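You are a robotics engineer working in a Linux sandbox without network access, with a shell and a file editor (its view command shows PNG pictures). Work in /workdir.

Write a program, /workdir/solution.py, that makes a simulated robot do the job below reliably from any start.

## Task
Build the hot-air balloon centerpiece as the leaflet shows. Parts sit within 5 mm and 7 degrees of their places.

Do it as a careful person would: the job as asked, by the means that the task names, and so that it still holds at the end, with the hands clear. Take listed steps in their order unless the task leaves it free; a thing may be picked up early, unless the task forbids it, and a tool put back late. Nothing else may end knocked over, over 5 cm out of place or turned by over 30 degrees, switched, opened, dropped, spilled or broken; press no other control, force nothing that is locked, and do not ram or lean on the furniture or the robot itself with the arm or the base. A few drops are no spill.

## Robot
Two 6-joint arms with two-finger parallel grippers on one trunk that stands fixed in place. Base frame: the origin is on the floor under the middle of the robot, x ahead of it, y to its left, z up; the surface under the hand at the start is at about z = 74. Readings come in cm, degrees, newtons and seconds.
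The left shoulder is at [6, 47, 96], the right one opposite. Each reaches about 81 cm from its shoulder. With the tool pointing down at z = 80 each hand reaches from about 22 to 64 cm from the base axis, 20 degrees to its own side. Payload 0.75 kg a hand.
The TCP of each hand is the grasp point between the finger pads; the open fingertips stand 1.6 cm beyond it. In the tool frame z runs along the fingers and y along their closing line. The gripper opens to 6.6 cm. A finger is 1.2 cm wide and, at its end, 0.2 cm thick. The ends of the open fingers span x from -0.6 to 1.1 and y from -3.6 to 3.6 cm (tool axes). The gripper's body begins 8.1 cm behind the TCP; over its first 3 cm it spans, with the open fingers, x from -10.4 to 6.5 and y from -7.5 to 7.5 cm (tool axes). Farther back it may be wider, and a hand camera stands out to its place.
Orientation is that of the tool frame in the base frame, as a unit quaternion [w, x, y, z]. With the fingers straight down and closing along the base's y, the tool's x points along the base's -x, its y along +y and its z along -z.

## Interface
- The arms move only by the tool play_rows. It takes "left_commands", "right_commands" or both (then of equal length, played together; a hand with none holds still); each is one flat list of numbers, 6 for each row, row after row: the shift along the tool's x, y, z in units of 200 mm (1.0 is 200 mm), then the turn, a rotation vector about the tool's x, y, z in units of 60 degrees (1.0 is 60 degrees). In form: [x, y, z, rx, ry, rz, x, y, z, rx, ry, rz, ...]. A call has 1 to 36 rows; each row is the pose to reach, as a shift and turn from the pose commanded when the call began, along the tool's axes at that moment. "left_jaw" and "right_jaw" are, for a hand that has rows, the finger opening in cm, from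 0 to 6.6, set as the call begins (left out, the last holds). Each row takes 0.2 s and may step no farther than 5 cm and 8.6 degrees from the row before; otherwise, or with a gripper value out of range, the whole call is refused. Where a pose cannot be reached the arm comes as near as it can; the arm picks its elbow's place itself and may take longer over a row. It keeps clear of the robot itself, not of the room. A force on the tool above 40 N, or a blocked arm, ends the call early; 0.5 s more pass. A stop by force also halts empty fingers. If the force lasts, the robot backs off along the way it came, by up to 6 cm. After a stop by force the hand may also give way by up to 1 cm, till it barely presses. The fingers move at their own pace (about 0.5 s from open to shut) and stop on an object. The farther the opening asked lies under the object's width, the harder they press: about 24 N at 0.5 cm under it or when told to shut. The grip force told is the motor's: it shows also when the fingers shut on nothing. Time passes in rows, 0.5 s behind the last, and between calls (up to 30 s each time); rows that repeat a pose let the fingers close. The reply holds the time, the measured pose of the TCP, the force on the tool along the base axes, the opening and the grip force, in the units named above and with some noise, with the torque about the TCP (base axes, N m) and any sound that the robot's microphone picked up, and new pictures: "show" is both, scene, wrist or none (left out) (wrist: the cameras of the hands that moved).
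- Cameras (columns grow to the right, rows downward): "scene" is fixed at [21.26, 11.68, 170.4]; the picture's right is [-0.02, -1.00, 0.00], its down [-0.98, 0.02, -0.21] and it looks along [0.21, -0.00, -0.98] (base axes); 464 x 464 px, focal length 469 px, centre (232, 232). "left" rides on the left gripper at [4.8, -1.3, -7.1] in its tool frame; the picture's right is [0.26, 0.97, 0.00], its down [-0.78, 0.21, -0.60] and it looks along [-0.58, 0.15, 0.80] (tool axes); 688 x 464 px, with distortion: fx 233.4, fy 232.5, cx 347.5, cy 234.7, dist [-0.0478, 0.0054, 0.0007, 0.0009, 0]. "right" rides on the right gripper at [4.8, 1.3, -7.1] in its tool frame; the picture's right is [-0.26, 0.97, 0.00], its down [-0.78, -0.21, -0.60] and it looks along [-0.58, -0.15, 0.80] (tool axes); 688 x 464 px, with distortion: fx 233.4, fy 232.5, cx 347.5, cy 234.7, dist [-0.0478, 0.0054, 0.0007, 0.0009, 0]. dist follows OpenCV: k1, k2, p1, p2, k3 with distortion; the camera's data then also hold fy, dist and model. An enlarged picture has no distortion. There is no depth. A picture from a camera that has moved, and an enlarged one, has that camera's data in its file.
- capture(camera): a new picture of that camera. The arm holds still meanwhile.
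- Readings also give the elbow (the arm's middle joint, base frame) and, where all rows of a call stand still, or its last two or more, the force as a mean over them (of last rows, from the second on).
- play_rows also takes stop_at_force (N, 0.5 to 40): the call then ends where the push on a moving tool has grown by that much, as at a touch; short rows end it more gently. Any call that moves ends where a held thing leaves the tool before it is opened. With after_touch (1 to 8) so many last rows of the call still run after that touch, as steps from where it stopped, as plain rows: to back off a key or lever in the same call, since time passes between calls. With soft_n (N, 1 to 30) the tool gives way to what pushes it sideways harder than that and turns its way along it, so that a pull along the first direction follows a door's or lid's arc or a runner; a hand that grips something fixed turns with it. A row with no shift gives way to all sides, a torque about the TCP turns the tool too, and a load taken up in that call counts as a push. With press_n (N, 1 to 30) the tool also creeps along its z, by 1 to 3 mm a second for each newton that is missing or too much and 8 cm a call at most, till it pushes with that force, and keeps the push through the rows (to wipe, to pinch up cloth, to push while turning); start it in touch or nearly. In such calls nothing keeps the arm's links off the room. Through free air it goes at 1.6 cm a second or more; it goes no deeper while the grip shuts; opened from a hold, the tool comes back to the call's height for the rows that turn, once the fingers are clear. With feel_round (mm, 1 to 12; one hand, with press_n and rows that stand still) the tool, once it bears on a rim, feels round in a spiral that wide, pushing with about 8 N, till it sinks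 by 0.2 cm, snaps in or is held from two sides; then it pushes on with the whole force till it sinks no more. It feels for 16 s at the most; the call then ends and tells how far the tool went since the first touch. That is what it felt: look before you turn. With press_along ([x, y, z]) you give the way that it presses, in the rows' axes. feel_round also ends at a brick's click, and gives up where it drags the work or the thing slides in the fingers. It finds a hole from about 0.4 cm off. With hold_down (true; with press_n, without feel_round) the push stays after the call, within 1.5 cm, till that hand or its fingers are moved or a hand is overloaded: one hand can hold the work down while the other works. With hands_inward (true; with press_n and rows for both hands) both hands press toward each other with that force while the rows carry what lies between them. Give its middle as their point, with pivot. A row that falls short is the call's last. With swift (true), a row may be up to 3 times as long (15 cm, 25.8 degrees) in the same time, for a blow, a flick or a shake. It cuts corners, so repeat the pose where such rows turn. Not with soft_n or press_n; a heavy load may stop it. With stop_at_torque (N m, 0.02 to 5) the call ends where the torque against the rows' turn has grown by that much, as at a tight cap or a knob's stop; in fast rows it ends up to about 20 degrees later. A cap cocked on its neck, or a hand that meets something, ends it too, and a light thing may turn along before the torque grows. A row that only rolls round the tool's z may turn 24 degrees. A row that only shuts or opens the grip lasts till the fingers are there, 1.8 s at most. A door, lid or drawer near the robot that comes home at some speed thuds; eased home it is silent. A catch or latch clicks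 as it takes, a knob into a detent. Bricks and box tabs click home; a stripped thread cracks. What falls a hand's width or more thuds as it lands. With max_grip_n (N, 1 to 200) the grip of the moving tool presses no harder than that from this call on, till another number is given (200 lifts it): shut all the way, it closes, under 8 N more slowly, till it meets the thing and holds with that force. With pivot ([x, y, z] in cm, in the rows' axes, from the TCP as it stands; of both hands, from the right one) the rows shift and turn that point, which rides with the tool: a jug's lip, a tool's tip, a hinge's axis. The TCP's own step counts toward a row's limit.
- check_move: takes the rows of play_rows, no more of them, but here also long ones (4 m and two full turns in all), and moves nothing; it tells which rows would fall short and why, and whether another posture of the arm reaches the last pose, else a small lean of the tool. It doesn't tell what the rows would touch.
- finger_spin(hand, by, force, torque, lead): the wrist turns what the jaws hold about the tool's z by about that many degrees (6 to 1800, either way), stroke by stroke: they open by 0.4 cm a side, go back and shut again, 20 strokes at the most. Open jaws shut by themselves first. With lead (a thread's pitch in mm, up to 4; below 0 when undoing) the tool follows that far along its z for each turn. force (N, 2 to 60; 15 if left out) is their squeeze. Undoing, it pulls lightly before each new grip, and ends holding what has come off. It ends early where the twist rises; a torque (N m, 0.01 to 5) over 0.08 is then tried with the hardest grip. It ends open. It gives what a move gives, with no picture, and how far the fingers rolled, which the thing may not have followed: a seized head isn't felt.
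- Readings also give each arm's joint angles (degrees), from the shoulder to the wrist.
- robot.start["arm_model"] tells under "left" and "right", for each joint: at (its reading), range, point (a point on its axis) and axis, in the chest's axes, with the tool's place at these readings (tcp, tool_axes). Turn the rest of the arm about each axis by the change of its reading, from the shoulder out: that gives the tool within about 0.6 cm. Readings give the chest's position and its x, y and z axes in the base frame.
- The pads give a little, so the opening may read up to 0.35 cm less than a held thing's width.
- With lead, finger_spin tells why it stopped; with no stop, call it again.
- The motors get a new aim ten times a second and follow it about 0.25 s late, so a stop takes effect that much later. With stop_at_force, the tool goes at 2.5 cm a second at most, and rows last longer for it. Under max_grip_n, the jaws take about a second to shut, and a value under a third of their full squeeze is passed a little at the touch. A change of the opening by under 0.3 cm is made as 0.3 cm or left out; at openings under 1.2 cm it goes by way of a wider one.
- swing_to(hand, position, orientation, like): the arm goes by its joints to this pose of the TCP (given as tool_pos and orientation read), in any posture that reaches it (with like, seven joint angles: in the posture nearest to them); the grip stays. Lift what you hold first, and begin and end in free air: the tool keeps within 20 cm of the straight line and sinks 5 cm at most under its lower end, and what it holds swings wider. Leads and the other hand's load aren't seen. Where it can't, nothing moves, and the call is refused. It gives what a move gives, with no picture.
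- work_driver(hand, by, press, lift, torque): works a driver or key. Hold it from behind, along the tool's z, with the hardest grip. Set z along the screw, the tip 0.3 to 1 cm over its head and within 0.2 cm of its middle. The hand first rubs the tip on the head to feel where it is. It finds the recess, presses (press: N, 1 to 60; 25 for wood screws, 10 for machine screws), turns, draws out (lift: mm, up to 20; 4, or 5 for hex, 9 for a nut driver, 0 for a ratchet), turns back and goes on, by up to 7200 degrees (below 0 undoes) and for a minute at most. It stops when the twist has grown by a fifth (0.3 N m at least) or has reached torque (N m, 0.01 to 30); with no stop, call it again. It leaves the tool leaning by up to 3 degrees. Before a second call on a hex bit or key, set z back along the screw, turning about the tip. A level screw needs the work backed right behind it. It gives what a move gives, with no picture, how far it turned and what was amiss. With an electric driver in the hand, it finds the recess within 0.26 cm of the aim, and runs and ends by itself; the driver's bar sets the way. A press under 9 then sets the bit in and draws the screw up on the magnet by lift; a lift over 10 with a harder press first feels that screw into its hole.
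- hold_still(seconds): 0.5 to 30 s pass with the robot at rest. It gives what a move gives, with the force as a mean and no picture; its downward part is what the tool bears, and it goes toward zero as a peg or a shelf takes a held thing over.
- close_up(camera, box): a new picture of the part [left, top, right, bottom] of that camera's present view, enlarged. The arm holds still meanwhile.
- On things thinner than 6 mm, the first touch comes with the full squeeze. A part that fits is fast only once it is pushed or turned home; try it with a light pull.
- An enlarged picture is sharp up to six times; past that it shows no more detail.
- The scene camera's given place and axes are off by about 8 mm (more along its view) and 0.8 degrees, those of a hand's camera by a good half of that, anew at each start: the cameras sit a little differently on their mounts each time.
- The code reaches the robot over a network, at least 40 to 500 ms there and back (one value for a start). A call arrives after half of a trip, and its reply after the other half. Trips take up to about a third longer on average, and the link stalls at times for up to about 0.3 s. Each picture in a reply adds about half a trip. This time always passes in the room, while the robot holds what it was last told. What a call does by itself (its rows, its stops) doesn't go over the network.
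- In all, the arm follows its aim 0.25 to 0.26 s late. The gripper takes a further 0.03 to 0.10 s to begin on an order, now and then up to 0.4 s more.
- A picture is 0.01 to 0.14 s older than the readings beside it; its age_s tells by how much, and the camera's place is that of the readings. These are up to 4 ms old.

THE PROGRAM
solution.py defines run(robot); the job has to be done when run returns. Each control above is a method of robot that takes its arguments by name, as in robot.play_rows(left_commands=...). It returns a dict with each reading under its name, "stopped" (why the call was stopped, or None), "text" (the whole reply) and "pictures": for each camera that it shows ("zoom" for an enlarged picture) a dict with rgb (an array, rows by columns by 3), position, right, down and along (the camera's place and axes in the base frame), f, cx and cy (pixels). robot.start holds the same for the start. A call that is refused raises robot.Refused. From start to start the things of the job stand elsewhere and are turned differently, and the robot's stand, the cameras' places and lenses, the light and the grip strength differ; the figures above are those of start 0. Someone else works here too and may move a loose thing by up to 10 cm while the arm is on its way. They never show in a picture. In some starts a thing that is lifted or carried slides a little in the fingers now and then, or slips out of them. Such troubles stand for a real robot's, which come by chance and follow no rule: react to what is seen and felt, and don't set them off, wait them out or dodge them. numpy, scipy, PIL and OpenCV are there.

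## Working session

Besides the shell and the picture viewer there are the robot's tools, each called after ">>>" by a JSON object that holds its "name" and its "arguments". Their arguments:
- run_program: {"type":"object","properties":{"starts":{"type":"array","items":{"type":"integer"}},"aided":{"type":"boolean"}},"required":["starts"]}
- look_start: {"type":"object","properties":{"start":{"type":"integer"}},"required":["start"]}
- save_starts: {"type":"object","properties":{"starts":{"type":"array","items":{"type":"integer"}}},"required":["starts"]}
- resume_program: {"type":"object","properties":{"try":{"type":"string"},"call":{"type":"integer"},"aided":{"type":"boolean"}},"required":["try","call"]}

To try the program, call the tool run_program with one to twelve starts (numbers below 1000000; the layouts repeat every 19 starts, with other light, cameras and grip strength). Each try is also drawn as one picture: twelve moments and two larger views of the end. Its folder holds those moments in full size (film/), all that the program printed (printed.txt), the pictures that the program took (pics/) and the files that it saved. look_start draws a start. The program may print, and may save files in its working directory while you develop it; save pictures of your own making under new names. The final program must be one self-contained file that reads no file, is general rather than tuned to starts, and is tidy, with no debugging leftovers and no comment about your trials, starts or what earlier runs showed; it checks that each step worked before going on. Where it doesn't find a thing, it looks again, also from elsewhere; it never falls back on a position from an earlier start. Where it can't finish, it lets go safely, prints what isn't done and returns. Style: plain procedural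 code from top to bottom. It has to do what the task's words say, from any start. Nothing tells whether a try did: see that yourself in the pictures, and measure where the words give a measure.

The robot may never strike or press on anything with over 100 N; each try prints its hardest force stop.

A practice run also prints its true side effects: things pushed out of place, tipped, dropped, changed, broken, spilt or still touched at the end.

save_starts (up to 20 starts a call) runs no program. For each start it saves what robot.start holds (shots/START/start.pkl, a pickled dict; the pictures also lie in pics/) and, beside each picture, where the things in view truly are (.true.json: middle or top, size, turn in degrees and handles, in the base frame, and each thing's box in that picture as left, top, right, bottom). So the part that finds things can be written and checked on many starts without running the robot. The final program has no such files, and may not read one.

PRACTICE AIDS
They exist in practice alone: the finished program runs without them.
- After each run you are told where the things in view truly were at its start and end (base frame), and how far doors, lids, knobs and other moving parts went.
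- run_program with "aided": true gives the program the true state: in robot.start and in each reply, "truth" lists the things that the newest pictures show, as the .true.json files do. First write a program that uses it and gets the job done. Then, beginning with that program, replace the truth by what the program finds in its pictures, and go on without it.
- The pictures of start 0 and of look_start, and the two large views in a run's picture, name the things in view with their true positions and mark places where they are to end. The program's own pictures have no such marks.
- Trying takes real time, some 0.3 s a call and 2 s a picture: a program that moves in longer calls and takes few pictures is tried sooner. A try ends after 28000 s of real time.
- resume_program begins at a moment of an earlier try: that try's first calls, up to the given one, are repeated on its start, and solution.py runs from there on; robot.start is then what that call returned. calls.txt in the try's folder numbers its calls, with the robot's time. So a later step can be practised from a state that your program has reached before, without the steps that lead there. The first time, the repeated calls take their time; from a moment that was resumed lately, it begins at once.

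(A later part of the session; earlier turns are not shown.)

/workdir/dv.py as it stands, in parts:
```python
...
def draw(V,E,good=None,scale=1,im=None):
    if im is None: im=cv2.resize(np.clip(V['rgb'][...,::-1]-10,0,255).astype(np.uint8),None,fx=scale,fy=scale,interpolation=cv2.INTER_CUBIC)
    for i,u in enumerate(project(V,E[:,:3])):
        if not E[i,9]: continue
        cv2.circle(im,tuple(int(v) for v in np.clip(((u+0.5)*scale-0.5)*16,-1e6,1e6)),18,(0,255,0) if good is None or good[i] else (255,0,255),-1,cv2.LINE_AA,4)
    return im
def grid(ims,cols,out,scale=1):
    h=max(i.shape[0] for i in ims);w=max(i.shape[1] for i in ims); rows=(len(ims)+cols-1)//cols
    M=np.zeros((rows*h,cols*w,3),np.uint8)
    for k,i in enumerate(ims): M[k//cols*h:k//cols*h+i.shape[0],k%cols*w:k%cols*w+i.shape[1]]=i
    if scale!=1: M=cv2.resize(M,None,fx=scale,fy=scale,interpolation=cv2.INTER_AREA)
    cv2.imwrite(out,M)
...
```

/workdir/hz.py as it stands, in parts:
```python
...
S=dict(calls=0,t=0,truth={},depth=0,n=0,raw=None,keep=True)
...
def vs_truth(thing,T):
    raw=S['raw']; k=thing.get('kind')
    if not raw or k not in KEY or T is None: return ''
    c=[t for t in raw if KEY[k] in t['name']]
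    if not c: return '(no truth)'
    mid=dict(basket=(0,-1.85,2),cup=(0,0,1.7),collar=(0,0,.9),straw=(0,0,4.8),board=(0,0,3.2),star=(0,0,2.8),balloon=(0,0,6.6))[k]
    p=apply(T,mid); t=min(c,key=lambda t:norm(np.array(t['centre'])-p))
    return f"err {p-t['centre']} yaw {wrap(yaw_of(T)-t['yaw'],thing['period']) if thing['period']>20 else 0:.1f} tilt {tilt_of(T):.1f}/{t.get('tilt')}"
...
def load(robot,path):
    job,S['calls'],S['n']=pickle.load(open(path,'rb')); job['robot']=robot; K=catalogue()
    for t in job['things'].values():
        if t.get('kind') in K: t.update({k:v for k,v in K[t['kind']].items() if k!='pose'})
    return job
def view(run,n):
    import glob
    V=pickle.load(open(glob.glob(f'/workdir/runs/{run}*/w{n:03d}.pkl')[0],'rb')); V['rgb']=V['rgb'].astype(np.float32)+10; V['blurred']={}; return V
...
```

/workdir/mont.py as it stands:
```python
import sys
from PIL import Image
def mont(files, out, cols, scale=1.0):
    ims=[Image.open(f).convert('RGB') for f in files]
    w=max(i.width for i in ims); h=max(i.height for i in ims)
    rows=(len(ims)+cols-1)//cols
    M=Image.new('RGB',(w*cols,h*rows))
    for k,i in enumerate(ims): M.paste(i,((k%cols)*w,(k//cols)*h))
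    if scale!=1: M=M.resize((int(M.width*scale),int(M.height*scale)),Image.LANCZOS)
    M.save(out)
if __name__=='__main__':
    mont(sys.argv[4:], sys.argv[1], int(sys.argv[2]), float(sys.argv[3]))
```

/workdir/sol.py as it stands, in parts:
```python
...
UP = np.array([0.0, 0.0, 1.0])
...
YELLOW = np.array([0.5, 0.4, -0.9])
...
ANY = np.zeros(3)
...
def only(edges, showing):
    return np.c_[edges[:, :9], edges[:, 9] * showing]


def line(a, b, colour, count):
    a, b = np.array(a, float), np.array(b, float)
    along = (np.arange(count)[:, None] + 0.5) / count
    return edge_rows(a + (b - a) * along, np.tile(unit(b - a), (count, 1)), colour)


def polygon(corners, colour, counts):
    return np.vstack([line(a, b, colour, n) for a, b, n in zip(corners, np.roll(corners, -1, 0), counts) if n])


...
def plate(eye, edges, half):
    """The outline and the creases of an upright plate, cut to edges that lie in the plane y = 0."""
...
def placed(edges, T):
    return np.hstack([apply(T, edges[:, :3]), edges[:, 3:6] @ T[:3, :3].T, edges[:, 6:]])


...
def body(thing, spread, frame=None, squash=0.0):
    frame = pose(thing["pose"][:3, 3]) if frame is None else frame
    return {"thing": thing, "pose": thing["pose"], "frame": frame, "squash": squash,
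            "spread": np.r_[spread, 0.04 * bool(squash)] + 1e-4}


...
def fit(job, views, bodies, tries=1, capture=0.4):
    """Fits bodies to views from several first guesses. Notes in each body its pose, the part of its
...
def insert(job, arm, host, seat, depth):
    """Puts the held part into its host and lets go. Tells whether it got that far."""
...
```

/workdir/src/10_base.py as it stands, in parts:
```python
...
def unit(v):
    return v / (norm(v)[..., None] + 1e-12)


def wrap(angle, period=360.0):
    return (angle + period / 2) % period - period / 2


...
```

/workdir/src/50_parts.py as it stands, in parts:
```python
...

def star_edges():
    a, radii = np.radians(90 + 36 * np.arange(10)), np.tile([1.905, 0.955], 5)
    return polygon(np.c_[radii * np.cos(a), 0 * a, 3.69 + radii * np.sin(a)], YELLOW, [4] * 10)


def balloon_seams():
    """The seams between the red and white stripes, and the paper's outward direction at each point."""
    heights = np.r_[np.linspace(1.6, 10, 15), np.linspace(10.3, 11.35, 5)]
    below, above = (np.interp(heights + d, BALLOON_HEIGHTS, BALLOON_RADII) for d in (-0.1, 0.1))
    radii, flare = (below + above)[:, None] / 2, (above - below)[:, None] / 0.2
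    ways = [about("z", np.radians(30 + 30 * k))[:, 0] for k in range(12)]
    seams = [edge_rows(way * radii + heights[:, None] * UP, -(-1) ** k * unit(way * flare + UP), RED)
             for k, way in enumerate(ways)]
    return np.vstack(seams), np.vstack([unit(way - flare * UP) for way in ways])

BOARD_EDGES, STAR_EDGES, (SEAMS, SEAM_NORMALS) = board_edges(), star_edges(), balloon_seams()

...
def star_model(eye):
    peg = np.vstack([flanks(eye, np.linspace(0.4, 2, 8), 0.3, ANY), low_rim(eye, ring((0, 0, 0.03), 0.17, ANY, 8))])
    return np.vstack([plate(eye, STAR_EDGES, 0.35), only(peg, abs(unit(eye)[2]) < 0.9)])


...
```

```bash
cd /workdir; cat src/80_handle.py src/85_insert.py src/90_main.py
```

```text
# ---------------------------------------------------------------- picking and setting down

IN_HAND = np.array([0.25, 0.08, 0.25, 1.5, 4, 2])
FINGERTIPS = pose((0.3, 0, 1.0))


def along(job, arm, poses, free=True, step=0.5, **options):
    """Moves the tool through poses in straight lines. Tells why it was stopped, if it was."""
    path, last = [], tool(arm)
    for T in poses:
        leg = step_to(last, T)
        count = int(max(norm(leg[:3]) / step, norm(leg[3:]) / min(4, 20 * step))) + 1
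        path += [joints_for(arm, nudged(last, leg * (k + 1) / count)) for k in range(count)]
        last = T
    return follow(job, arm, path, free, **options)


def settle(job, arm, T, point, within, tries):
    """Goes to a pose again and again, till a point that rides with the tool is that near its place."""
    for _ in range(tries):
        if along(job, arm, [T]):
            return False
        if norm((apply(tool(arm), point) - apply(T, point)) * (1, 1, 0.5)) < within:
            break
    return True


def set_jaw(job, arm, opening, force=None):
    options = {arm["side"] + "_jaw": opening, **({"max_grip_n": force} if force else {})}
    play(job, arm, [backward(arm, arm["command"])] * (10 if force else 4), **options)


def twins(thing, T):
    """The poses in which a thing looks the same as at T."""
    return [T @ pose(turn=(0, 0, angle)) for angle in np.arange(0, 360, thing["period"])]


def easiest(job, arm, thing, options):
    """Of some (cost, pose of the tool, tag), the one that the arm reaches best with room for the open hand."""
    rated = []
    for cost, T, tag in options:
        postures = [joints_for(arm, each) for each in (T, T @ pose((0, 0, -4)), lifted(T, 4))]
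        margin, q = min(ease(arm, q) for q in postures), postures[0]
        if margin > 1:
            rated.append((cost + max(0, 25 - margin) ** 2 / 200 + abs(q[5]) / 120 + abs(q[3]) / 60, postures, tag))
    best = (np.inf, None)
    for cost, postures, tag in sorted(rated, key=lambda each: each[0]):
        if cost >= best[0]:
            break
        clear = room(job, arm, postures, thing["opening"], [thing], False).min()
        if clear > -0.15:
            best = min(best, (cost + 2 * max(0, 1 - clear) ** 2, tag), key=lambda each: each[0])
    return best


def plan_carry(job, thing, goals):
    """The best arm, grip and goal for taking a thing to one of some (cost, pose)."""
    plans = []
    for arm in job["arms"].values():
        for grip in thing["grips"]:
            pick_cost, start = easiest(job, arm, thing, [(0, T @ grip, T) for T in twins(thing, thing["pose"])])
            if start is not None:
                cost, goal = easiest(job, arm, thing, [(cost, T @ grip, T) for cost, goal in goals for T in twins(thing, goal)])
                slant = np.degrees(np.arccos(np.clip(-grip[2, 2], -1, 1)))
                plans.append((pick_cost + cost + slant / 40, arm, grip, start, goal))
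    cost, arm, grip, start, goal = min(plans, key=lambda plan: plan[0], default=(np.inf,) * 5)
    if cost == np.inf:
        raise Stuck("no hand can take the " + thing["kind"] + " to its place")
    set_pose(job, thing, start)
    return arm, grip, goal


def holds(arm):
    return abs(arm["gap"] - arm["load"]["width"]) < 0.2 + 0.2 * arm["load"]["width"]


def see_load(job, arm, host=None, watcher=None):
    """Looks how a thing lies in the fingers, and where its host is. Gives those of the two that were not seen."""
    thing = arm["load"]
    set_pose(job, thing, tool(arm) @ arm["grip"])
    views = pictures_of(job, arm, thing, host, watcher)
    squash = max(0.01, 0.9 * (1 - arm["gap"] / thing["soft"])) if thing["soft"] else 0
    guess = host
    for doubt, tries in ((1, 8), (3, 30)):
        bodies = [body(thing, IN_HAND * doubt, tool(arm) @ FINGERTIPS, squash)]
        bodies += [body(guess, np.array(host["doubt"]) * (doubt, doubt, 1, doubt, doubt, doubt))] if host else []
        fit(job, views, bodies, tries)
        if min(each["share"] for each in bodies) > 0.58:
            break
        if host and bodies[1]["share"] < 0.58:
            guess = dict(host, pose=search(views[-1], host, host["pose"], 2.5, (-8, -4, 0, 4, 8), 25)[1])
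    missed = []
    for each, which in zip(bodies, (thing, host)):
        if each["share"] > 0.45:
            set_pose(job, which, each["found"])
        else:
            missed.append(which["name"])
    arm["grip"] = inv(tool(arm)) @ thing["pose"]
    return missed


def pictures_of(job, arm, thing, host, watcher):
    points = np.vstack([outline(each) for each in (thing, host) if each])
    views = [zoom(job, arm, points, 0.8)]
    if watcher:
        views.append(zoom(job, watcher, points, 0.8))
        views[1]["drift"] = np.array([0.2, 0.2, 0.2, 0.3, 0.3, 0.3])
    return views


def let_go(job, arm):
    """Opens the fingers without strain in the arm, and draws them back."""
    thing = arm["load"]
    follow(job, arm, [arm["q"]], False)
    set_jaw(job, arm, thing["opening"])
    thing["pose"], arm["load"] = tool(arm) @ arm["grip"], None
    along(job, arm, [tool(arm) @ pose((0, 0, -2.5)), lifted(tool(arm) @ pose((0, 0, -4)), 1)], step=0.7)


def pick(job, arm, thing, grip):
    """Grips a thing and lifts it. Tells whether the hand holds it."""
    planned, back = thing["pose"], pose((0, 0, -4))
    if not travel(job, arm, joints_for(arm, planned @ grip @ back), **{arm["side"] + "_jaw": thing["opening"]}):
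        return False
    if not look(job, arm, thing, 2.0):
        return False
    moved = step_to(planned, thing["pose"])
    if norm(moved[:3]) > 1.2 or norm(moved[3:]) > 8:
        return False
    T = thing["pose"] @ grip
    settle(job, arm, T @ pose((0, 0, -2.6)), FINGERTIPS[:3, 3], 0.15, 3)
    there = settle(job, arm, T, FINGERTIPS[:3, 3], 0.12, 4) and look(job, arm, thing, 0.5)
    if not there or norm(step_to(thing["pose"] @ grip, tool(arm))[:3]) > 0.6:
        along(job, arm, [T @ back])
        return False
    set_jaw(job, arm, 0, thing["force"])
    arm["load"], arm["grip"] = thing, inv(tool(arm)) @ thing["pose"]
    if holds(arm):
        draw = 3.2 if thing["host"] else 1.5
        thing["series"] = thing["host"] = None
        along(job, arm, [lifted(tool(arm), draw), lifted(tool(arm), 3.8)], False, 0.4)
    if not holds(arm):
        let_go(job, arm)
    return bool(arm["load"])


def take(job, thing, goals):
    """Picks a thing up for one of some (cost, pose). Gives the arm that holds it and the pose chosen."""
    for attempt in range(6):
        if attempt or thing["pose"] is None:
            locate(job, thing)
        for arm in job["arms"].values():
            park(job, arm)
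        arm, grip, goal = plan_carry(job, thing, goals)
        if pick(job, arm, thing, grip):
            return arm, goal
    raise Stuck("I cannot pick up the " + thing["kind"])


def carry(job, arm, T):
    """Takes the load to a pose in free air. Tells whether it is there and still held."""
    return travel(job, arm, joints_for(arm, T @ inv(arm["grip"]))) and holds(arm)


def give_up_load(job, arm):
    """After the load has left the fingers: its place is no longer known."""
    thing, arm["load"] = arm["load"], None
    thing["pose"] = None
    set_jaw(job, arm, thing["opening"])
    along(job, arm, [lifted(tool(arm), 3)])


def shift(job, thing, goals):
    """Moves a thing to one of some (cost, pose) on the table."""
    arm, goal = take(job, thing, goals)
    if carry(job, arm, lifted(goal, 2)):
        see_load(job, arm)
        along(job, arm, [lifted(goal, height) @ inv(arm["grip"]) for height in (1.0, -0.25)], False, 0.25)
    if not holds(arm):
        give_up_load(job, arm)
    else:
        let_go(job, arm)
        set_pose(job, thing, goal)
    if thing["pose"] is None or not look(job, arm, thing, 3.0):
        locate(job, thing)


def gap_between(thing, T, others):
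    """How far a thing at T keeps from others, seen from above."""
    points = outline(thing, T)
    return min(distances(others, np.c_[points[:, :2], np.full(len(points), TABLE + z)]).min() for z in (1.3, 3, 7))


def place_basket(job):
    """Stands the basket where both hands reach it, with its porch to the right hand. Clears that place first."""
    things, right = job["things"], job["arms"]["right"]
    basket, loose = things["basket"], [things["cup"], things["collar"]]
    for _ in range(7):
        spots = []
        for x in (33, 34.5, 36):
            for y in np.arange(-4, 7, 1.5):
                T = pose((x, y, TABLE), (0, 0, bearing(right, (x, y)) - 90))
                if gap_between(basket, T, standing(job, basket, *loose)) > 4:
                    blocking = [thing for thing in loose if gap_between(basket, T, [thing]) < 2]
                    spots.append((np.hypot(x - 34.5, y - 2) + 6 * len(blocking), T, blocking))
        _, T, blocking = min(spots, key=lambda spot: spot[0])
        off = step_to(T, basket["pose"])
        if blocking:
            thing = blocking[0]
            others = standing(job, thing) + [dict(basket, pose=T)]
            places = [nudged(thing["pose"], (x - thing["pose"][0, 3], y - thing["pose"][1, 3], 0))
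                      for x in np.arange(32, 50, 2.0) for y in np.arange(-26, 32, 2.0)]
            places = sorted(((norm(P[:3, 3] - thing["pose"][:3, 3]) / 10, P) for P in places
                             if gap_between(thing, P, others) > 3.5), key=lambda place: place[0])
            shift(job, thing, places[:8])
        elif norm(off[:3]) > 1.5 or abs(off[5]) > 10:
            shift(job, basket, [(4 * bool(turn) + abs(turn) / 30, nudged(T, (0, 0, 0, 0, 0, turn))) for turn in range(-150, 181, 30)
                                if gap_between(basket, nudged(T, (0, 0, 0, 0, 0, turn)), standing(job, basket)) > 1])
        else:
            return
    raise Stuck("I cannot stand the basket where both hands reach it")


# ---------------------------------------------------------------- joining the parts
# The leaflet's steps: the part, its host, its pose on the host, and how deep it goes in.

STEPS = [("board", "basket", pose((0, -6.5, 0.5)), 1.1), ("cup", "basket", pose((0, 0, 2.2)), 1.8),
         *[(name, "basket", pose(corner * 2.8 + UP), 3.0) for name, corner in zip(STRAWS, CORNERS)],
         ("collar", "basket", pose((0, 0, 9.7)), 0.9), ("balloon", "collar", pose((0, 0, 0.5)), 1.3),
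         ("star", "balloon", pose((0, 0, 11.6)), 1.6)]


def tool_for(arm, mouth, way, aside, height, lean=0.0):
    """The tool's pose when the load's lower end is aside and above an opening, and its top leans the same way."""
    return mouth @ pose(way * aside + height * UP, np.cross(UP, way) * lean) @ inv(arm["grip"])


def lean_ways(job, arm, host, mouth):
    """The ways in which the load may lean, in the axes of the opening, best first."""
    thing, rated = arm["load"], []
    for way in [about("z", np.radians(angle))[:, 0] for angle in thing["leans"]]:
        postures = [joints_for(arm, tool_for(arm, mouth, way, -0.3, height, thing["lean"])) for height in (0, 2.5)]
        homeward = mouth[:3, :3] @ way @ unit(arm["shoulder"] - mouth[:3, 3])
        margin = min(25, *[ease(arm, q) for q in postures])
        rated.append((min(room(job, arm, postures, but=[host]).min(), 1.0) + 0.3 * homeward + margin / 15 - 3 * (margin < 0), way))
    rated.sort(key=lambda each: -each[0])
    return [way for merit, way in rated[:3] if merit > rated[0][0] - 0.6]


def post_watcher(job, arm, host, mouth):
    """Where the holding hand's camera cannot see the load's lower end, brings the other hand's there."""
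    thing, watcher = arm["load"], other_arm(job, arm)
    points = apply(mouth, np.vstack([CORNERS * 1.5, CORNERS * 1.5 + 2.5 * UP]) + 0.2 * UP)
    distance = 13 + np.ptp(outline(thing)[:, 2]) * 0.5
    heading = bearing(watcher, mouth[:3, 3])
    return watcher if thing["watched"] and aim_camera(job, watcher, points, heading, 62, distance, 0, [thing, host]) else None


def enter(job, arm, host, lip, way, watcher):
    """Brings the load's lower end into an opening: a leaning part dips an edge in, sweeps it against the
    far wall and straightens. Tells whether it is in, or gives None if part or host was lost from sight."""
    lean, sweep, dip = (arm["load"][key] for key in ("lean", "sweep", "dip"))

    def at(aside, height, part=1.0):
        return tool_for(arm, host["pose"] @ lip, way, aside * sweep, height, lean * part)

    def tip():
        return apply(inv(host["pose"] @ lip), apply(tool(arm), arm["grip"][:3, 3]))

    for _ in range(5):
        if not holds(arm) or see_load(job, arm, host, watcher):
            return None
        off = tip() - way * -sweep - (0.35 + dip) * UP
        if norm(off[:2]) < 0.35 and abs(off[2]) < 0.6:
            break
        settle(job, arm, at(-1, 0.6 + dip), arm["grip"][:3, 3], 0.15, 3)
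    settle(job, arm, at(-1, 0.35 + dip), arm["grip"][:3, 3], 0.07, 8)
    along(job, arm, [at(-0.85, 0), at(0.7, -0.3), at(0.5, -0.45, 0.5), at(0.15, -0.8, 0)] if lean else [at(0, -0.7)], False, 0.1)
    if not see_load(job, arm, host, watcher) and tip()[2] < -0.3 and norm(tip()[:2]) < 0.4:
        return True
    along(job, arm, [lifted(tool(arm), 0.9 - min(0, tip()[2]))], False, 0.2)
    return False


def lower(job, arm, mouth, depth):
    """Lets the load down its opening in short steps, so that little strain builds up if it sticks."""
    for _ in range(int(depth / 0.6) + 2):
        x, y, z = apply(inv(mouth), apply(tool(arm), arm["grip"][:3, 3]))
        if z > 0.15 - depth:
            along(job, arm, [mouth @ pose((x / 2, y / 2, max(z - 0.7, -depth - 0.15))) @ inv(arm["grip"])], False, 0.2)


def insert(job, arm, host, seat, depth):
    """Puts the held part into its host and lets go. Tells whether it got that far."""
    thing, lip = arm["load"], seat @ pose(depth * UP)
    for attempt in range(4):
        ways = lean_ways(job, arm, host, host["pose"] @ lip)
        way = ways[attempt % len(ways)]
        park(job, other_arm(job, arm))
        if not carry(job, arm, tool_for(arm, host["pose"] @ lip, way, 0, 2.5, thing["lean"]) @ arm["grip"]):
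            return False
        watcher, inside = post_watcher(job, arm, host, host["pose"] @ lip), False
        for _ in range(4):
            inside = enter(job, arm, host, lip, way, watcher)
            if inside is not False:
                break
        if inside:
            lower(job, arm, host["pose"] @ lip, depth)
            let_go(job, arm)
            return True
        if not holds(arm):
            return False
        along(job, arm, [lifted(tool(arm), 2.5)])
        if inside is None:
            park(job, other_arm(job, arm))
            locate(job, host)
    return False


def inspect(job, arm, thing, host, seat):
    """Looks from the side how a part sits on its host. Gives its step from the seat, or None if it is not seen."""
    released = thing["pose"]
    park(job, other_arm(job, arm))
    for turn, slant in ((0, 50), (45, 40), (-45, 40)):
        set_pose(job, thing, host["pose"] @ seat)
        points = outline(thing)
        distance = 14 + np.ptp(points[:, 2]) * 0.6
        if aim_camera(job, arm, points, bearing(arm, points[0]) + turn, slant, distance, 0, [thing, host]):
            views = pictures_of(job, arm, thing, host, None)
            pairs = [[body(dict(thing, pose=T), (0.3, 0.3, 0.3, 2, 2, 3)), body(host, host["doubt"])] for T in (thing["pose"], released)]
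            for bodies in pairs:
                fit(job, views, bodies, 8)
            part, base = max(pairs, key=lambda bodies: bodies[0]["share"] + bodies[1]["share"])
            if min(part["share"], base["share"]) > 0.55:
                set_pose(job, host, base["found"])
                set_pose(job, thing, part["found"])
                return min((step_to(T, part["found"]) for T in twins(thing, base["found"] @ seat)), key=lambda step: abs(step[5]))
    return None


def join(job, name, host_name, seat, depth):
    thing, host = job["things"][name], job["things"][host_name]
    for _ in range(4):
        squared = pose(turn=(0, 0, yaw_of(job["things"]["basket"]["pose"]) - yaw_of(host["pose"]))) @ seat
        arm, goal = take(job, thing, [(0, host["pose"] @ squared)])
        if insert(job, arm, host, inv(host["pose"]) @ goal, depth):
            off = inspect(job, arm, thing, host, squared)
            if off is not None and norm(off[:3]) < 0.4 and norm(off[3:5]) < 5 and (thing["period"] <= 20 or abs(off[5]) < 5):
                thing["host"], thing["seat"] = host_name, inv(host["pose"]) @ thing["pose"]
                return
        elif not holds(arm):
            give_up_load(job, arm)
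        else:
            break
    raise Stuck("the " + thing["kind"] + " does not go into its place")


# ---------------------------------------------------------------- the job

def begin(robot):
    job = {"robot": robot, "arms": {side: make_arm(robot.start, side) for side in SIDES}, "things": {}, "fixes": [],
           "lenses": robot.start["pictures"]}
    for side, arm in job["arms"].items():
        take_readings(arm, robot.start)
        arm["command"] = forward(arm, arm["q"])
        arm["camera"] = inv(arm["command"]) @ camera_pose(robot.start["pictures"][side])
    kinds = catalogue()
    for name in ["basket", *[step[0] for step in STEPS], "straw stand", "sign stand"]:
        host, seat = STOCK.get(name, (None, None))
        job["things"][name] = dict(kinds["straw" if name in STRAWS else name], name=name, host=host, seat=seat, series=None)
    job["room"] = [{"pose": pose((20, 0, TABLE)), "blocks": np.array([(40, 0, 0, 40, 100, 16, 0), (-20, 0, 0, 20, 70, 10, 0)])}]
    return job


def prepare(job):
    survey(job)
    place_basket(job)
    for arm in job["arms"].values():
        study(job, arm, job["things"]["basket"], [(0, 15, 18, 0), (0, 10, 17, 80), (0, 10, 17, -80), (40, 35, 17, 0),
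                                                   (-40, 35, 17, 0), (0, 60, 17, 0)])


def run(robot):
    job = begin(robot)
    prepare(job)
    for step in STEPS:
        join(job, *step)
    for arm in job["arms"].values():
        park(job, arm)
```

```bash
cd /workdir; cat hz.py; cat tmp/full.py; cat lg.sh build.sh last.sh; cat tmp/t1.py; sed -n 1,80p dv.py
```

```text
"""dev harness: traces sol's functions, saves overlays and checkpoints"""
import pickle,time,sys,os,traceback
import sol
from sol import *
from dv import true_poses,draw,bgr,grid
np.set_printoptions(precision=2,suppress=True,linewidth=220)
S=dict(calls=0,t=0,truth={},depth=0,n=0,raw=None,keep=True)
def log(*a):
    with open('log.txt','a') as f: f.write(f"{S['calls']:4d} {S['t']:6.1f} "+'  '*S['depth']+' '.join(str(x) for x in a)+'\n')
class W:
    def __init__(s,robot): s.r=robot; s.start=robot.start; s.Refused=robot.Refused; s.note(robot.start)
    def note(s,r):
        S['t']=r.get('t',S['t'])
        if r.get('truth'): S['raw']=r['truth']
        if r.get('stopped'): log('!! STOPPED',r['stopped'])
        tx=r.get('text','')
        for l in tx.split('\n'):
            if 'out of reach' in l: log('!! SHORT',l[:200])
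            if 'sound' in l.lower() or 'heard' in l.lower(): log('!! SOUND',l[:200])
        return r
    def __getattr__(s,k):
        def f(**kw):
            S['calls']+=1
            try: return s.note(getattr(s.r,k)(**kw))
            except s.Refused as e: log('!! REFUSED',k,e); raise
        return f
KEY=dict(basket='balloon basket',cup='mint cup',collar='balloon collar',straw='blue straw',board='small chalk',star='gold star t',balloon='paper bal')
def vs_truth(thing,T):
    raw=S['raw']; k=thing.get('kind')
    if not raw or k not in KEY or T is None: return ''
    c=[t for t in raw if KEY[k] in t['name']]
    if not c: return '(no truth)'
    mid=dict(basket=(0,-1.85,2),cup=(0,0,1.7),collar=(0,0,.9),straw=(0,0,4.8),board=(0,0,3.2),star=(0,0,2.8),balloon=(0,0,6.6))[k]
    p=apply(T,mid); t=min(c,key=lambda t:norm(np.array(t['centre'])-p))
    return f"err {p-t['centre']} yaw {wrap(yaw_of(T)-t['yaw'],thing['period']) if thing['period']>20 else 0:.1f} tilt {tilt_of(T):.1f}/{t.get('tilt')}"
def short(x):
    if isinstance(x,dict): return x.get('name') or x.get('side') or (x['thing']['name'] if 'thing' in x else '{}')
    if isinstance(x,np.ndarray):
        if x.shape==(4,4): return f"<{x[:3,3]} y{yaw_of(x):.0f} t{tilt_of(x):.0f}>"
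        return str(x) if x.size<8 else f'arr{x.shape}'
    if isinstance(x,(list,tuple)): return '['+' '.join(short(y) for y in x[:3])+(' ..' if len(x)>3 else '')+']'
    if isinstance(x,float): return f'{x:.2f}'
    return str(x)
def trace(name,entry=True,extra=None):
    f=getattr(sol,name)
    def g(job,*a,**k):
        args=' '.join(short(x) for x in a)
        if entry: log('>',name,args); S['depth']+=1
        t0=time.process_time()
        try: r=f(job,*a,**k)
        finally:
            if entry: S['depth']-=1
        log('<' if entry else '=',name,'' if entry else args,'->',short(r),extra(job,a,r) if extra else '',f'[{time.process_time()-t0:.1f}s]' if time.process_time()-t0>3 else '')
        return r
    setattr(sol,name,g)
def armstate(job,a,r):
    arm=a[0]; rp=job['reply']; s=arm['side']
    return f"at {tool(arm)[:3,3]} F {rp[s+'_contact_force']} gap {arm['gap']}"
def install(keep=True):
    z=sol.zoom
    def zoom_(job,arm,*a,**k):
        V=z(job,arm,*a,**k); S['n']+=1; V['n']=S['n']; V['cam']=arm['side'] if arm else 'scene'; V['truth']=S['raw']
        if keep: pickle.dump({k:(v if k!='rgb' else (v-10).astype(np.uint8)) for k,v in V.items() if k!='blurred'}|dict(things={n:t['pose'] for n,t in job['things'].items()},tools={s:tool(x) for s,x in job['arms'].items()}),open(f"w{V['n']:03d}.pkl",'wb'))
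        return V
    sol.zoom=zoom_
    ft=sol.fit
    def fit_(job,views,bodies,*a,**k):
        r=ft(job,views,bodies,*a,**k)
        log('fit',[v.get('n') for v in views],' | '.join(f"{b['thing']['name']} sh {b['share']:.2f} vw {b['in view']:.2f} x {b['x'][:6]} {vs_truth(b['thing'],b['found'])}" for b in bodies))
        for i,V in enumerate(views):
            im=bgr(V); V2=dict(V,pose=V.get('fitted',V['pose']))
            for b in bodies:
                E=placed(b['edges'][i],body_pose(b,b['x'],True)); im=draw(V2,E,[b['share']>0.55]*len(E),im=im)
            cv2.putText(im,f"{V.get('n')} {V.get('cam')}",(4,18),0,0.6,(0,255,255),2)
            cv2.imwrite(f"v{V.get('n',0):03d}.jpg",im)
        return r
    sol.fit=fit_
    for n in ('find','study','take','pick','insert','join','shift','place_basket','survey','locate','enter'):
        if hasattr(sol,n): trace(n)
    for n in ('aim_camera','plan_carry','inspect','see_load','look'):
        if hasattr(sol,n): trace(n,False)
    for n in ('travel','settle','set_jaw','let_go'): trace(n,False,armstate)
    pl=sol.play
    def play_(job,arm,aims,**k):
        r=pl(job,arm,aims,**k); rp=job['reply']; sd=arm['side']
        with open('plays.txt','a') as f: f.write(' '.join(map(str,[S['calls'],int(sd=='left'),*backward(arm,arm['command']),*arm['q'],*rp[sd+'_contact_force'],*rp[sd+'_moment'],*arm['sag'],*arm['band']]))+'\n')
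        return r
    sol.play=play_
    al=sol.along
    def along_(job,arm,poses,free=True,*a,**k):
        r=al(job,arm,poses,free,*a,**k)
        if not free: log('along',short(poses[-1]),'miss',step_to(poses[-1],tool(arm)),armstate(job,[arm],r),r or '')
        return r
    sol.along=along_
    trace('take_fix',False,lambda job,a,r: f"{vs_truth(a[1],a[1]['pose'])} trust {job['fixes'][-1]['trust'] if job['fixes'] else 0:.2f}")
def save(job,name):
    models={n:t.pop('model',None) for n,t in job['things'].items()}
    pickle.dump(({k:v for k,v in job.items() if k not in ('robot',)},S['calls'],S['n']),open(name+'.job','wb'))
    for n,t in job['things'].items():
        if models[n]: t['model']=models[n]
    log('SAVED',name,'call',S['calls'])
def load(robot,path):
    job,S['calls'],S['n']=pickle.load(open(path,'rb')); job['robot']=robot; K=catalogue()
    for t in job['things'].values():
        if t.get('kind') in K: t.update({k:v for k,v in K[t['kind']].items() if k!='pose'})
    return job
def view(run,n):
    import glob
    V=pickle.load(open(glob.glob(f'/workdir/runs/{run}*/w{n:03d}.pkl')[0],'rb')); V['rgb']=V['rgb'].astype(np.float32)+10; V['blurred']={}; return V
def guarded(f):
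    try: f()
    except Exception: tb=traceback.format_exc().split('\n'); log('!! '+' / '.join(l.strip() for l in tb if 'sol.py' in l),tb[-2]); print(tb[-2])
import sys; sys.path.insert(0,'/workdir')
from hz import *
def run(robot):
    install(); robot=W(robot)
    def go():
        job=sol.begin(robot)
        sol.prepare(job); save(job,'s0')
        for a in job['arms'].values(): log(a['errors'])
        for k,step in enumerate(sol.STEPS):
            sol.join(job,*step); save(job,f's{k+1}')
    guarded(go)
# lg.sh run from to : compact log
d=$(ls -d /workdir/runs/$1* | head -1)
awk -v a=${2:-0} -v b=${3:-99999} '$1+0>=a && $1+0<=b' $d/log.txt | grep -v -E "= (see_load|look|aim_camera|xx).*True|see_load.*\[\]|< (pick|take|join|study)|> (take|pick)" | sed -E 's/ x \[[^]]*\]//g; s/ +/ /g; s/\[ /[/g; s/ \]/]/g; s/ vw / /g; s/ sh / /g; s/\[0.3 0\. 1\.\] [0-9. ]+-> //; s/ yaw 0.0 / /g; s/^ ?([0-9]+) [0-9.]+ /\1 /' | cut -c1-${4:-230}
cd /workdir; cat src/*.py > sol.py
ls -d /workdir/runs/* | sort | tail -${1:-1}
import sys; sys.path.insert(0,'/workdir')
from hz import *
r=sys.argv[1]; key=sys.argv[2].split(',')
for n in sys.argv[3:]:
    V=view(r,int(n)); print(n,V['cam'],[(t['name'][-6:],t['centre'],t['foot_top_z'],t['yaw'],t['tilt']) for t in V['truth'] if any(k in t['name'] for k in key) and t['centre'][1]<12])
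import pickle,json,sys,os
from sol import *
np.set_printoptions(precision=2,suppress=True,linewidth=220)
def setup(robot):
    job=dict(robot=robot,arms={s:make_arm(robot.start,s) for s in SIDES})
    for s,a in job['arms'].items():
        take_readings(a,robot.start); a['command']=forward(a,a['q'])
        a['camera']=inv(a['command'])@camera_pose(robot.start['pictures'][s]); a['fixes']=[]; a['error_spread']=ERROR_SPREAD.copy(); a['error_mean']=np.zeros(15)
    return job
def hand(p,heading=0,tilt=0,roll=0):
    """tool at p, camera on the side opposite to heading, tilted toward heading"""
    return pose(p,(0,0,heading))@pose(turn=(0,180-tilt,0))@pose(turn=(0,0,roll))
def goto(job,a,T,**kw):
    q=joints_for(a,T); q0=a['q']
    if ease(a,q)<-8: print('HARD',q); return 'hard'
    n=int(np.abs(q-q0).max()/4)+1
    return follow(job,a,[q0+(q-q0)*(k+1)/n for k in range(n)],**kw)
def truth(robot,name,k=0): return [t for t in robot.start['truth'] if name in t['name']][k]
def draw(V,E,good=None,scale=1,im=None):
    if im is None: im=cv2.resize(np.clip(V['rgb'][...,::-1]-10,0,255).astype(np.uint8),None,fx=scale,fy=scale,interpolation=cv2.INTER_CUBIC)
    for i,u in enumerate(project(V,E[:,:3])):
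        if not E[i,9]: continue
        cv2.circle(im,tuple(int(v) for v in np.clip(((u+0.5)*scale-0.5)*16,-1e6,1e6)),18,(0,255,0) if good is None or good[i] else (255,0,255),-1,cv2.LINE_AA,4)
    return im
def grid(ims,cols,out,scale=1):
    h=max(i.shape[0] for i in ims);w=max(i.shape[1] for i in ims); rows=(len(ims)+cols-1)//cols
    M=np.zeros((rows*h,cols*w,3),np.uint8)
    for k,i in enumerate(ims): M[k//cols*h:k//cols*h+i.shape[0],k%cols*w:k%cols*w+i.shape[1]]=i
    if scale!=1: M=cv2.resize(M,None,fx=scale,fy=scale,interpolation=cv2.INTER_AREA)
    cv2.imwrite(out,M)
def bgr(V): return np.clip(V['rgb'][...,::-1]-10,0,255).astype(np.uint8)
def quickcal(job,a,B,log=None):
    ser=dict(pose=B.copy(),expected=B.copy(),spread=0.05); c=B[:3,3]
    az=np.degrees(np.arctan2(*(c-a['shoulder'])[1::-1]))
    for k,(z,tilt,head,roll) in enumerate([(93,10,0,0),(91,5,0,90),(91,5,0,-90),(89,25,0,0),(90,20,70,0),(90,20,-70,0),(98,10,0,0),(88,0,0,0)]):
        T=hand(c,az+head,tilt,roll)@pose((-1.5,0,-(z-78)))
        goto(job,a,T); V=zoom(job,a,apply(B,BASKET_EDGES[:,:3]),2.5 if k==0 else 1)
        m,T=search(V,basket_model,ser['pose'],3 if k<2 else 1.5,(-5,0,5)); f=fit_pose([V],basket_model,T,[1,1,1,5,5,5],(20,12,8,4,3))
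        if log is not None: log.append(f"{a['side']} {m:.2f} {f['share']:.2f} {step_to(B,f['pose'])}")
        if f['share']>0.5: add_fix(a,V,f,ser); calibrate(a)
    if log is not None: log.append(str(a['errors']))
def ortho(V,O,u,v,ur,vr,s=50,gain=1.0,step=1):
    a=np.arange(ur[0],ur[1],1/s); b=np.arange(vr[1],vr[0],-1/s)
    P=np.array(O)+a[None,:,None]*np.array(u)+b[:,None,None]*np.array(v)
    im=np.clip((sample(V['rgb'],project(V,P))[...,::-1]-10)*gain,0,255).astype(np.uint8).copy(); ov=im.copy()
    for x in np.arange(np.ceil(ur[0]),ur[1],step):
        X=int(round((x-ur[0])*s)); cv2.line(ov,(X,0),(X,im.shape[0]),(255,255,0)); cv2.putText(im,f'{x:g}',(X+2,12),0,0.4,(0,255,255))
    for y in np.arange(np.ceil(vr[0]),vr[1],step):
        Y=int(round((vr[1]-y)*s)); cv2.line(ov,(0,Y),(im.shape[1],Y),(255,255,0)); cv2.putText(im,f'{y:g}',(2,Y-2),0,0.4,(0,255,255))
    return cv2.addWeighted(im,0.7,ov,0.3,0)
LOG=[]
def log(*a):
    with open('log.txt','a') as f: f.write(' '.join(str(x) for x in a)+'\n')
def save(job,name):
    pickle.dump({k:v for k,v in job.items() if k not in ('robot','reply','things')}|{'things':{n:{k:v for k,v in t.items() if k!='model'} for n,t in job['things'].items()}},open(name+'.job','wb')); log('SAVED',name,'t',job['reply']['t'])
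def load(robot,path):
    job=pickle.load(open(path,'rb')); job['robot']=robot; job['reply']=robot.start
    K=catalogue()
    for t in job['things'].values(): t.update({k:v for k,v in K[t['kind']].items() if k!='pose'})
    for a in job['arms'].values():
        if a['load']: a['load']=job['things'][a['load']['name']]
    return job
def line_to(job,a,T,step=0.5,free=True,**kw):
    A=tool(a); s=step_to(A,T); n=int(max(norm(s[:3])/step,norm(s[3:])/4))+1
    return follow(job,a,[joints_for(a,nudged(A,s*(k+1)/n)) for k in range(n)],free,**kw)
def jaw(job,a,g,**kw):
    kw[a['side']+'_jaw']=g
    return play(job,a,[backward(a,a['command'])]*6,**kw)
def tr(reply,name): return [(t['centre'],t['yaw'],t.get('tilt')) for t in reply.get('truth',[]) if name in t['name']]
N=[0]
def shot(job,a,pts,m,tag):
    name=a['side'] if a else 'scene'; rb=job['robot']; keep={}
    class W:
        start=job.get('start',rb.start)
        def close_up(s,**k): keep['r']=rb.close_up(**k); return keep['r']
    V=zoom(dict(job,robot=W()),a,pts,m); V['truth']=keep['r'].get('truth'); V['tools']={s:tool(x) for s,x in job['arms'].items()}
    N[0]+=1; cv2.imwrite(f'v{N[0]:02d}_{tag}.png',bgr(V)); pickle.dump(V,open(f'v{N[0]:02d}_{tag}.pkl','wb')); return V
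def state(job,a):
    r=job['reply']; s=a['side']
    return f"t {r['t']} tool {tool(a)[:3,3]} F {r[s+'_contact_force']} gap {r[s+'_finger_gap']} grip {r[s+'_grip_force']} stopped {r['stopped']}"
```

```bash
cd /workdir; python3 mont.py tmp/m.png 3 0.9 runs/024_start0/v102.jpg runs/024_start0/v103.jpg runs/024_start0/v104.jpg runs/024_start0/v109.jpg runs/024_start0/v110.jpg runs/024_start0/v113.jpg; ls runs/024_start0 | head -20; cat runs/024_start0/printed.txt | head
```

```text
calls.txt
film
film.png
log.txt
pics
plays.txt
printed.txt
s0.job
s1.job
s2.job
s3.job
s4.job
s5.job
s6.job
s7.job
s8.job
s9.job
solution.py
v001.jpg
v002.jpg
```

View /workdir/tmp/m.png

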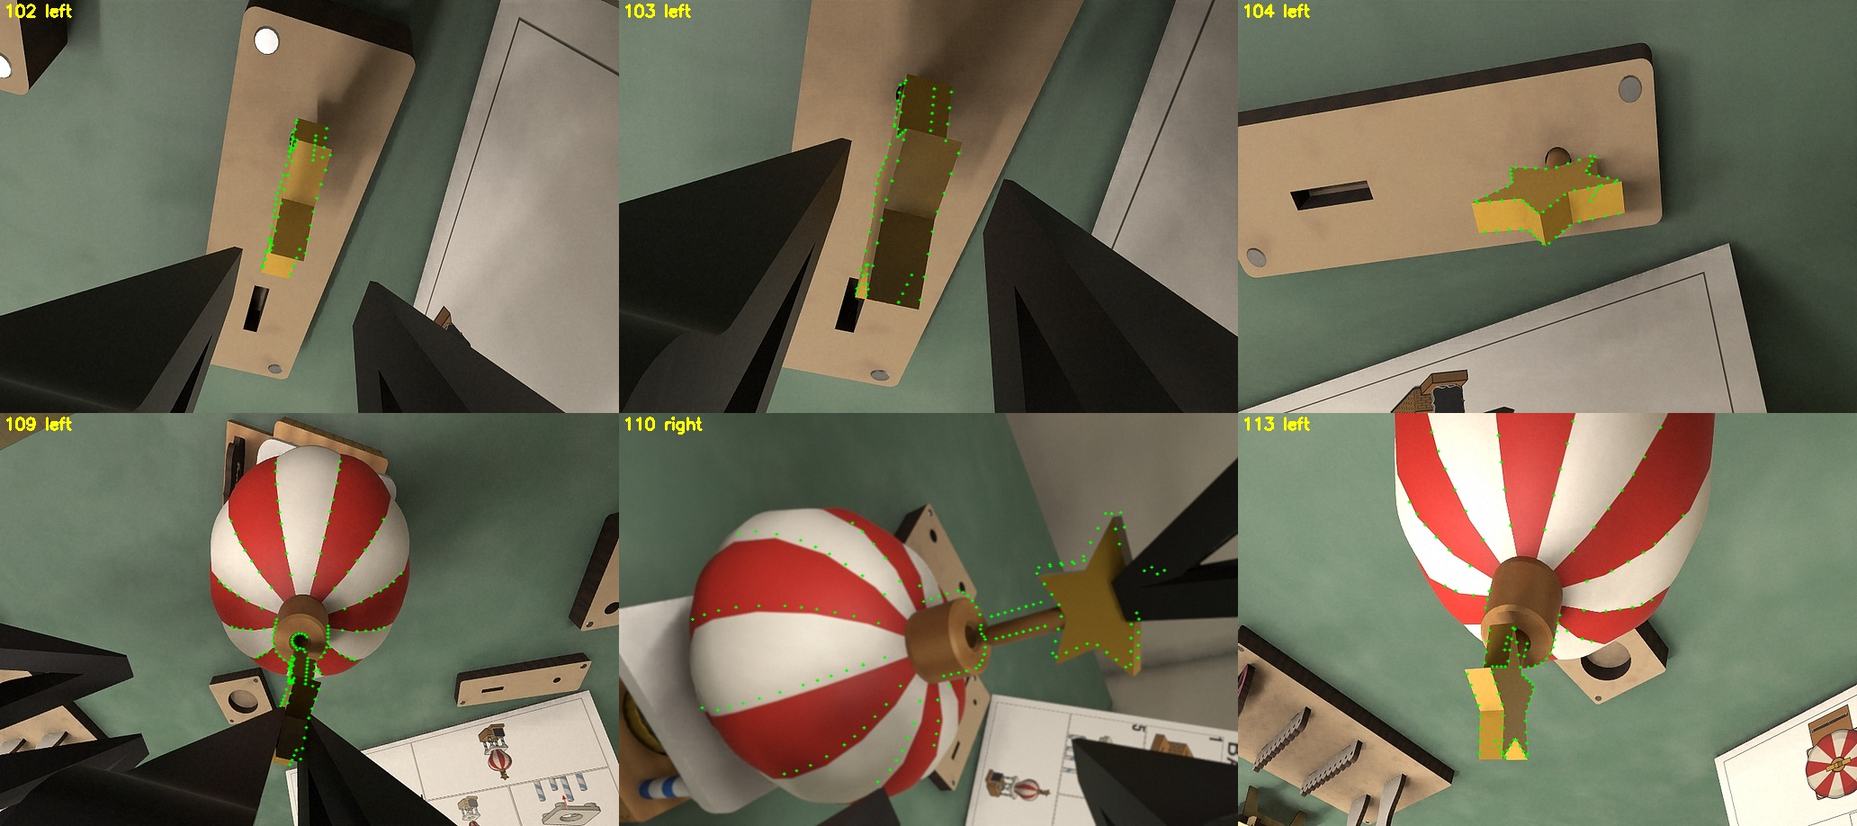

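```bash
cd /workdir; python3 - <<'E'
import re
p='src/50_parts.py'; s=open(p).read()
s=s.replace('''def star_edges():
    a, radii = np.radians(90 + 36 * np.arange(10)), np.tile([1.905, 0.955], 5)
    return polygon(np.c_[radii * np.cos(a), 0 * a, 3.69 + radii * np.sin(a)], YELLOW, [4] * 10)
''','''def star_edges():
    """The star's outline, and the ribs across its thickness at the tips and notches."""
    a, radii = np.radians(90 + 36 * np.arange(10)), np.tile([1.905, 0.955], 5)
    corners = np.c_[radii * np.cos(a), 0 * a, 3.69 + radii * np.sin(a)]
    ribs = [line(corner - (0, 0.3, 0), corner + (0, 0.3, 0), ANY, 3) for corner in corners]
    return polygon(corners, YELLOW, [4] * 10), np.vstack(ribs)


def in_star(points):
    x, y, z = np.moveaxis(points - 3.69 * UP, -1, 0)
    a = np.abs(wrap(np.arctan2(x, z), 0.4 * np.pi))
    return (np.abs(y) < 0.345) & (np.hypot(x, z) * (np.cos(a) + 2.017 * np.sin(a)) < 1.87)
''')
s=s.replace("BOARD_EDGES, STAR_EDGES, (SEAMS, SEAM_NORMALS) =","BOARD_EDGES, (STAR_EDGES, STAR_RIBS), (SEAMS, SEAM_NORMALS) =")
s=s.replace('''    return np.vstack([plate(eye, STAR_EDGES, 0.35), only(peg, abs(unit(eye)[2]) < 0.9)])
''','''    edges = np.vstack([plate(eye, STAR_EDGES, 0.35), only(STAR_RIBS, 0.6), only(peg, abs(unit(eye)[2]) < 0.9)])
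    rays = edges[:, None, :3] + unit(eye - edges[:, None, :3]) * np.linspace(0.1, 4, 32)[:, None]
    return only(edges, ~in_star(rays).any(1))
''')
open(p,'w').write(s)
E
sh build.sh; cat > tmp/t2.py <<'E'
import sys; sys.path.insert(0,'/workdir')
from hz import *
# refit a thing in stored pictures
run,name=sys.argv[1:3]; ims=[]
job=load(None,[g for g in sorted(__import__('glob').glob(f'/workdir/runs/{run}*/s*.job'))][0])
for n in sys.argv[3:]:
    V=view(run,int(n)); S['raw']=V['truth']
    for k,t in job['things'].items(): t['pose']=V['things'].get(k,t['pose']); t['host']=None
    th=job['things'][name]
    b=fit(job,[V],[body(th,(0.5,0.5,0.2,1,1,3))],4)
    print(n,f"{b['share']:.2f} {b['in view']:.2f}",vs_truth(th,b['found']))
    ims.append(draw(V,placed(b['edges'][0],b['found'])))
grid(ims,3,'/workdir/tmp/m.png',0.9)
E
python3 tmp/t2.py 024 star 102 103 104 106 109 113
```

```text
102 0.82 0.90 err [-0.03  0.81 -0.04] yaw 0.4 tilt 0.2/0
103 0.75 0.86 err [-0.14  0.75 -0.07] yaw 0.4 tilt 0.3/0
104 0.88 1.00 err [-0.17  0.76  0.  ] yaw 0.7 tilt 0.4/0
106 0.77 0.86 err [-0.14  0.74 -0.07] yaw 0.4 tilt 0.4/0
109 0.77 0.73 err [-0.08  0.71  0.04] yaw 0.6 tilt 0.3/0
113 0.82 0.81 err [-0.03  0.78 -0.01] yaw 0.2 tilt 0.3/0
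```

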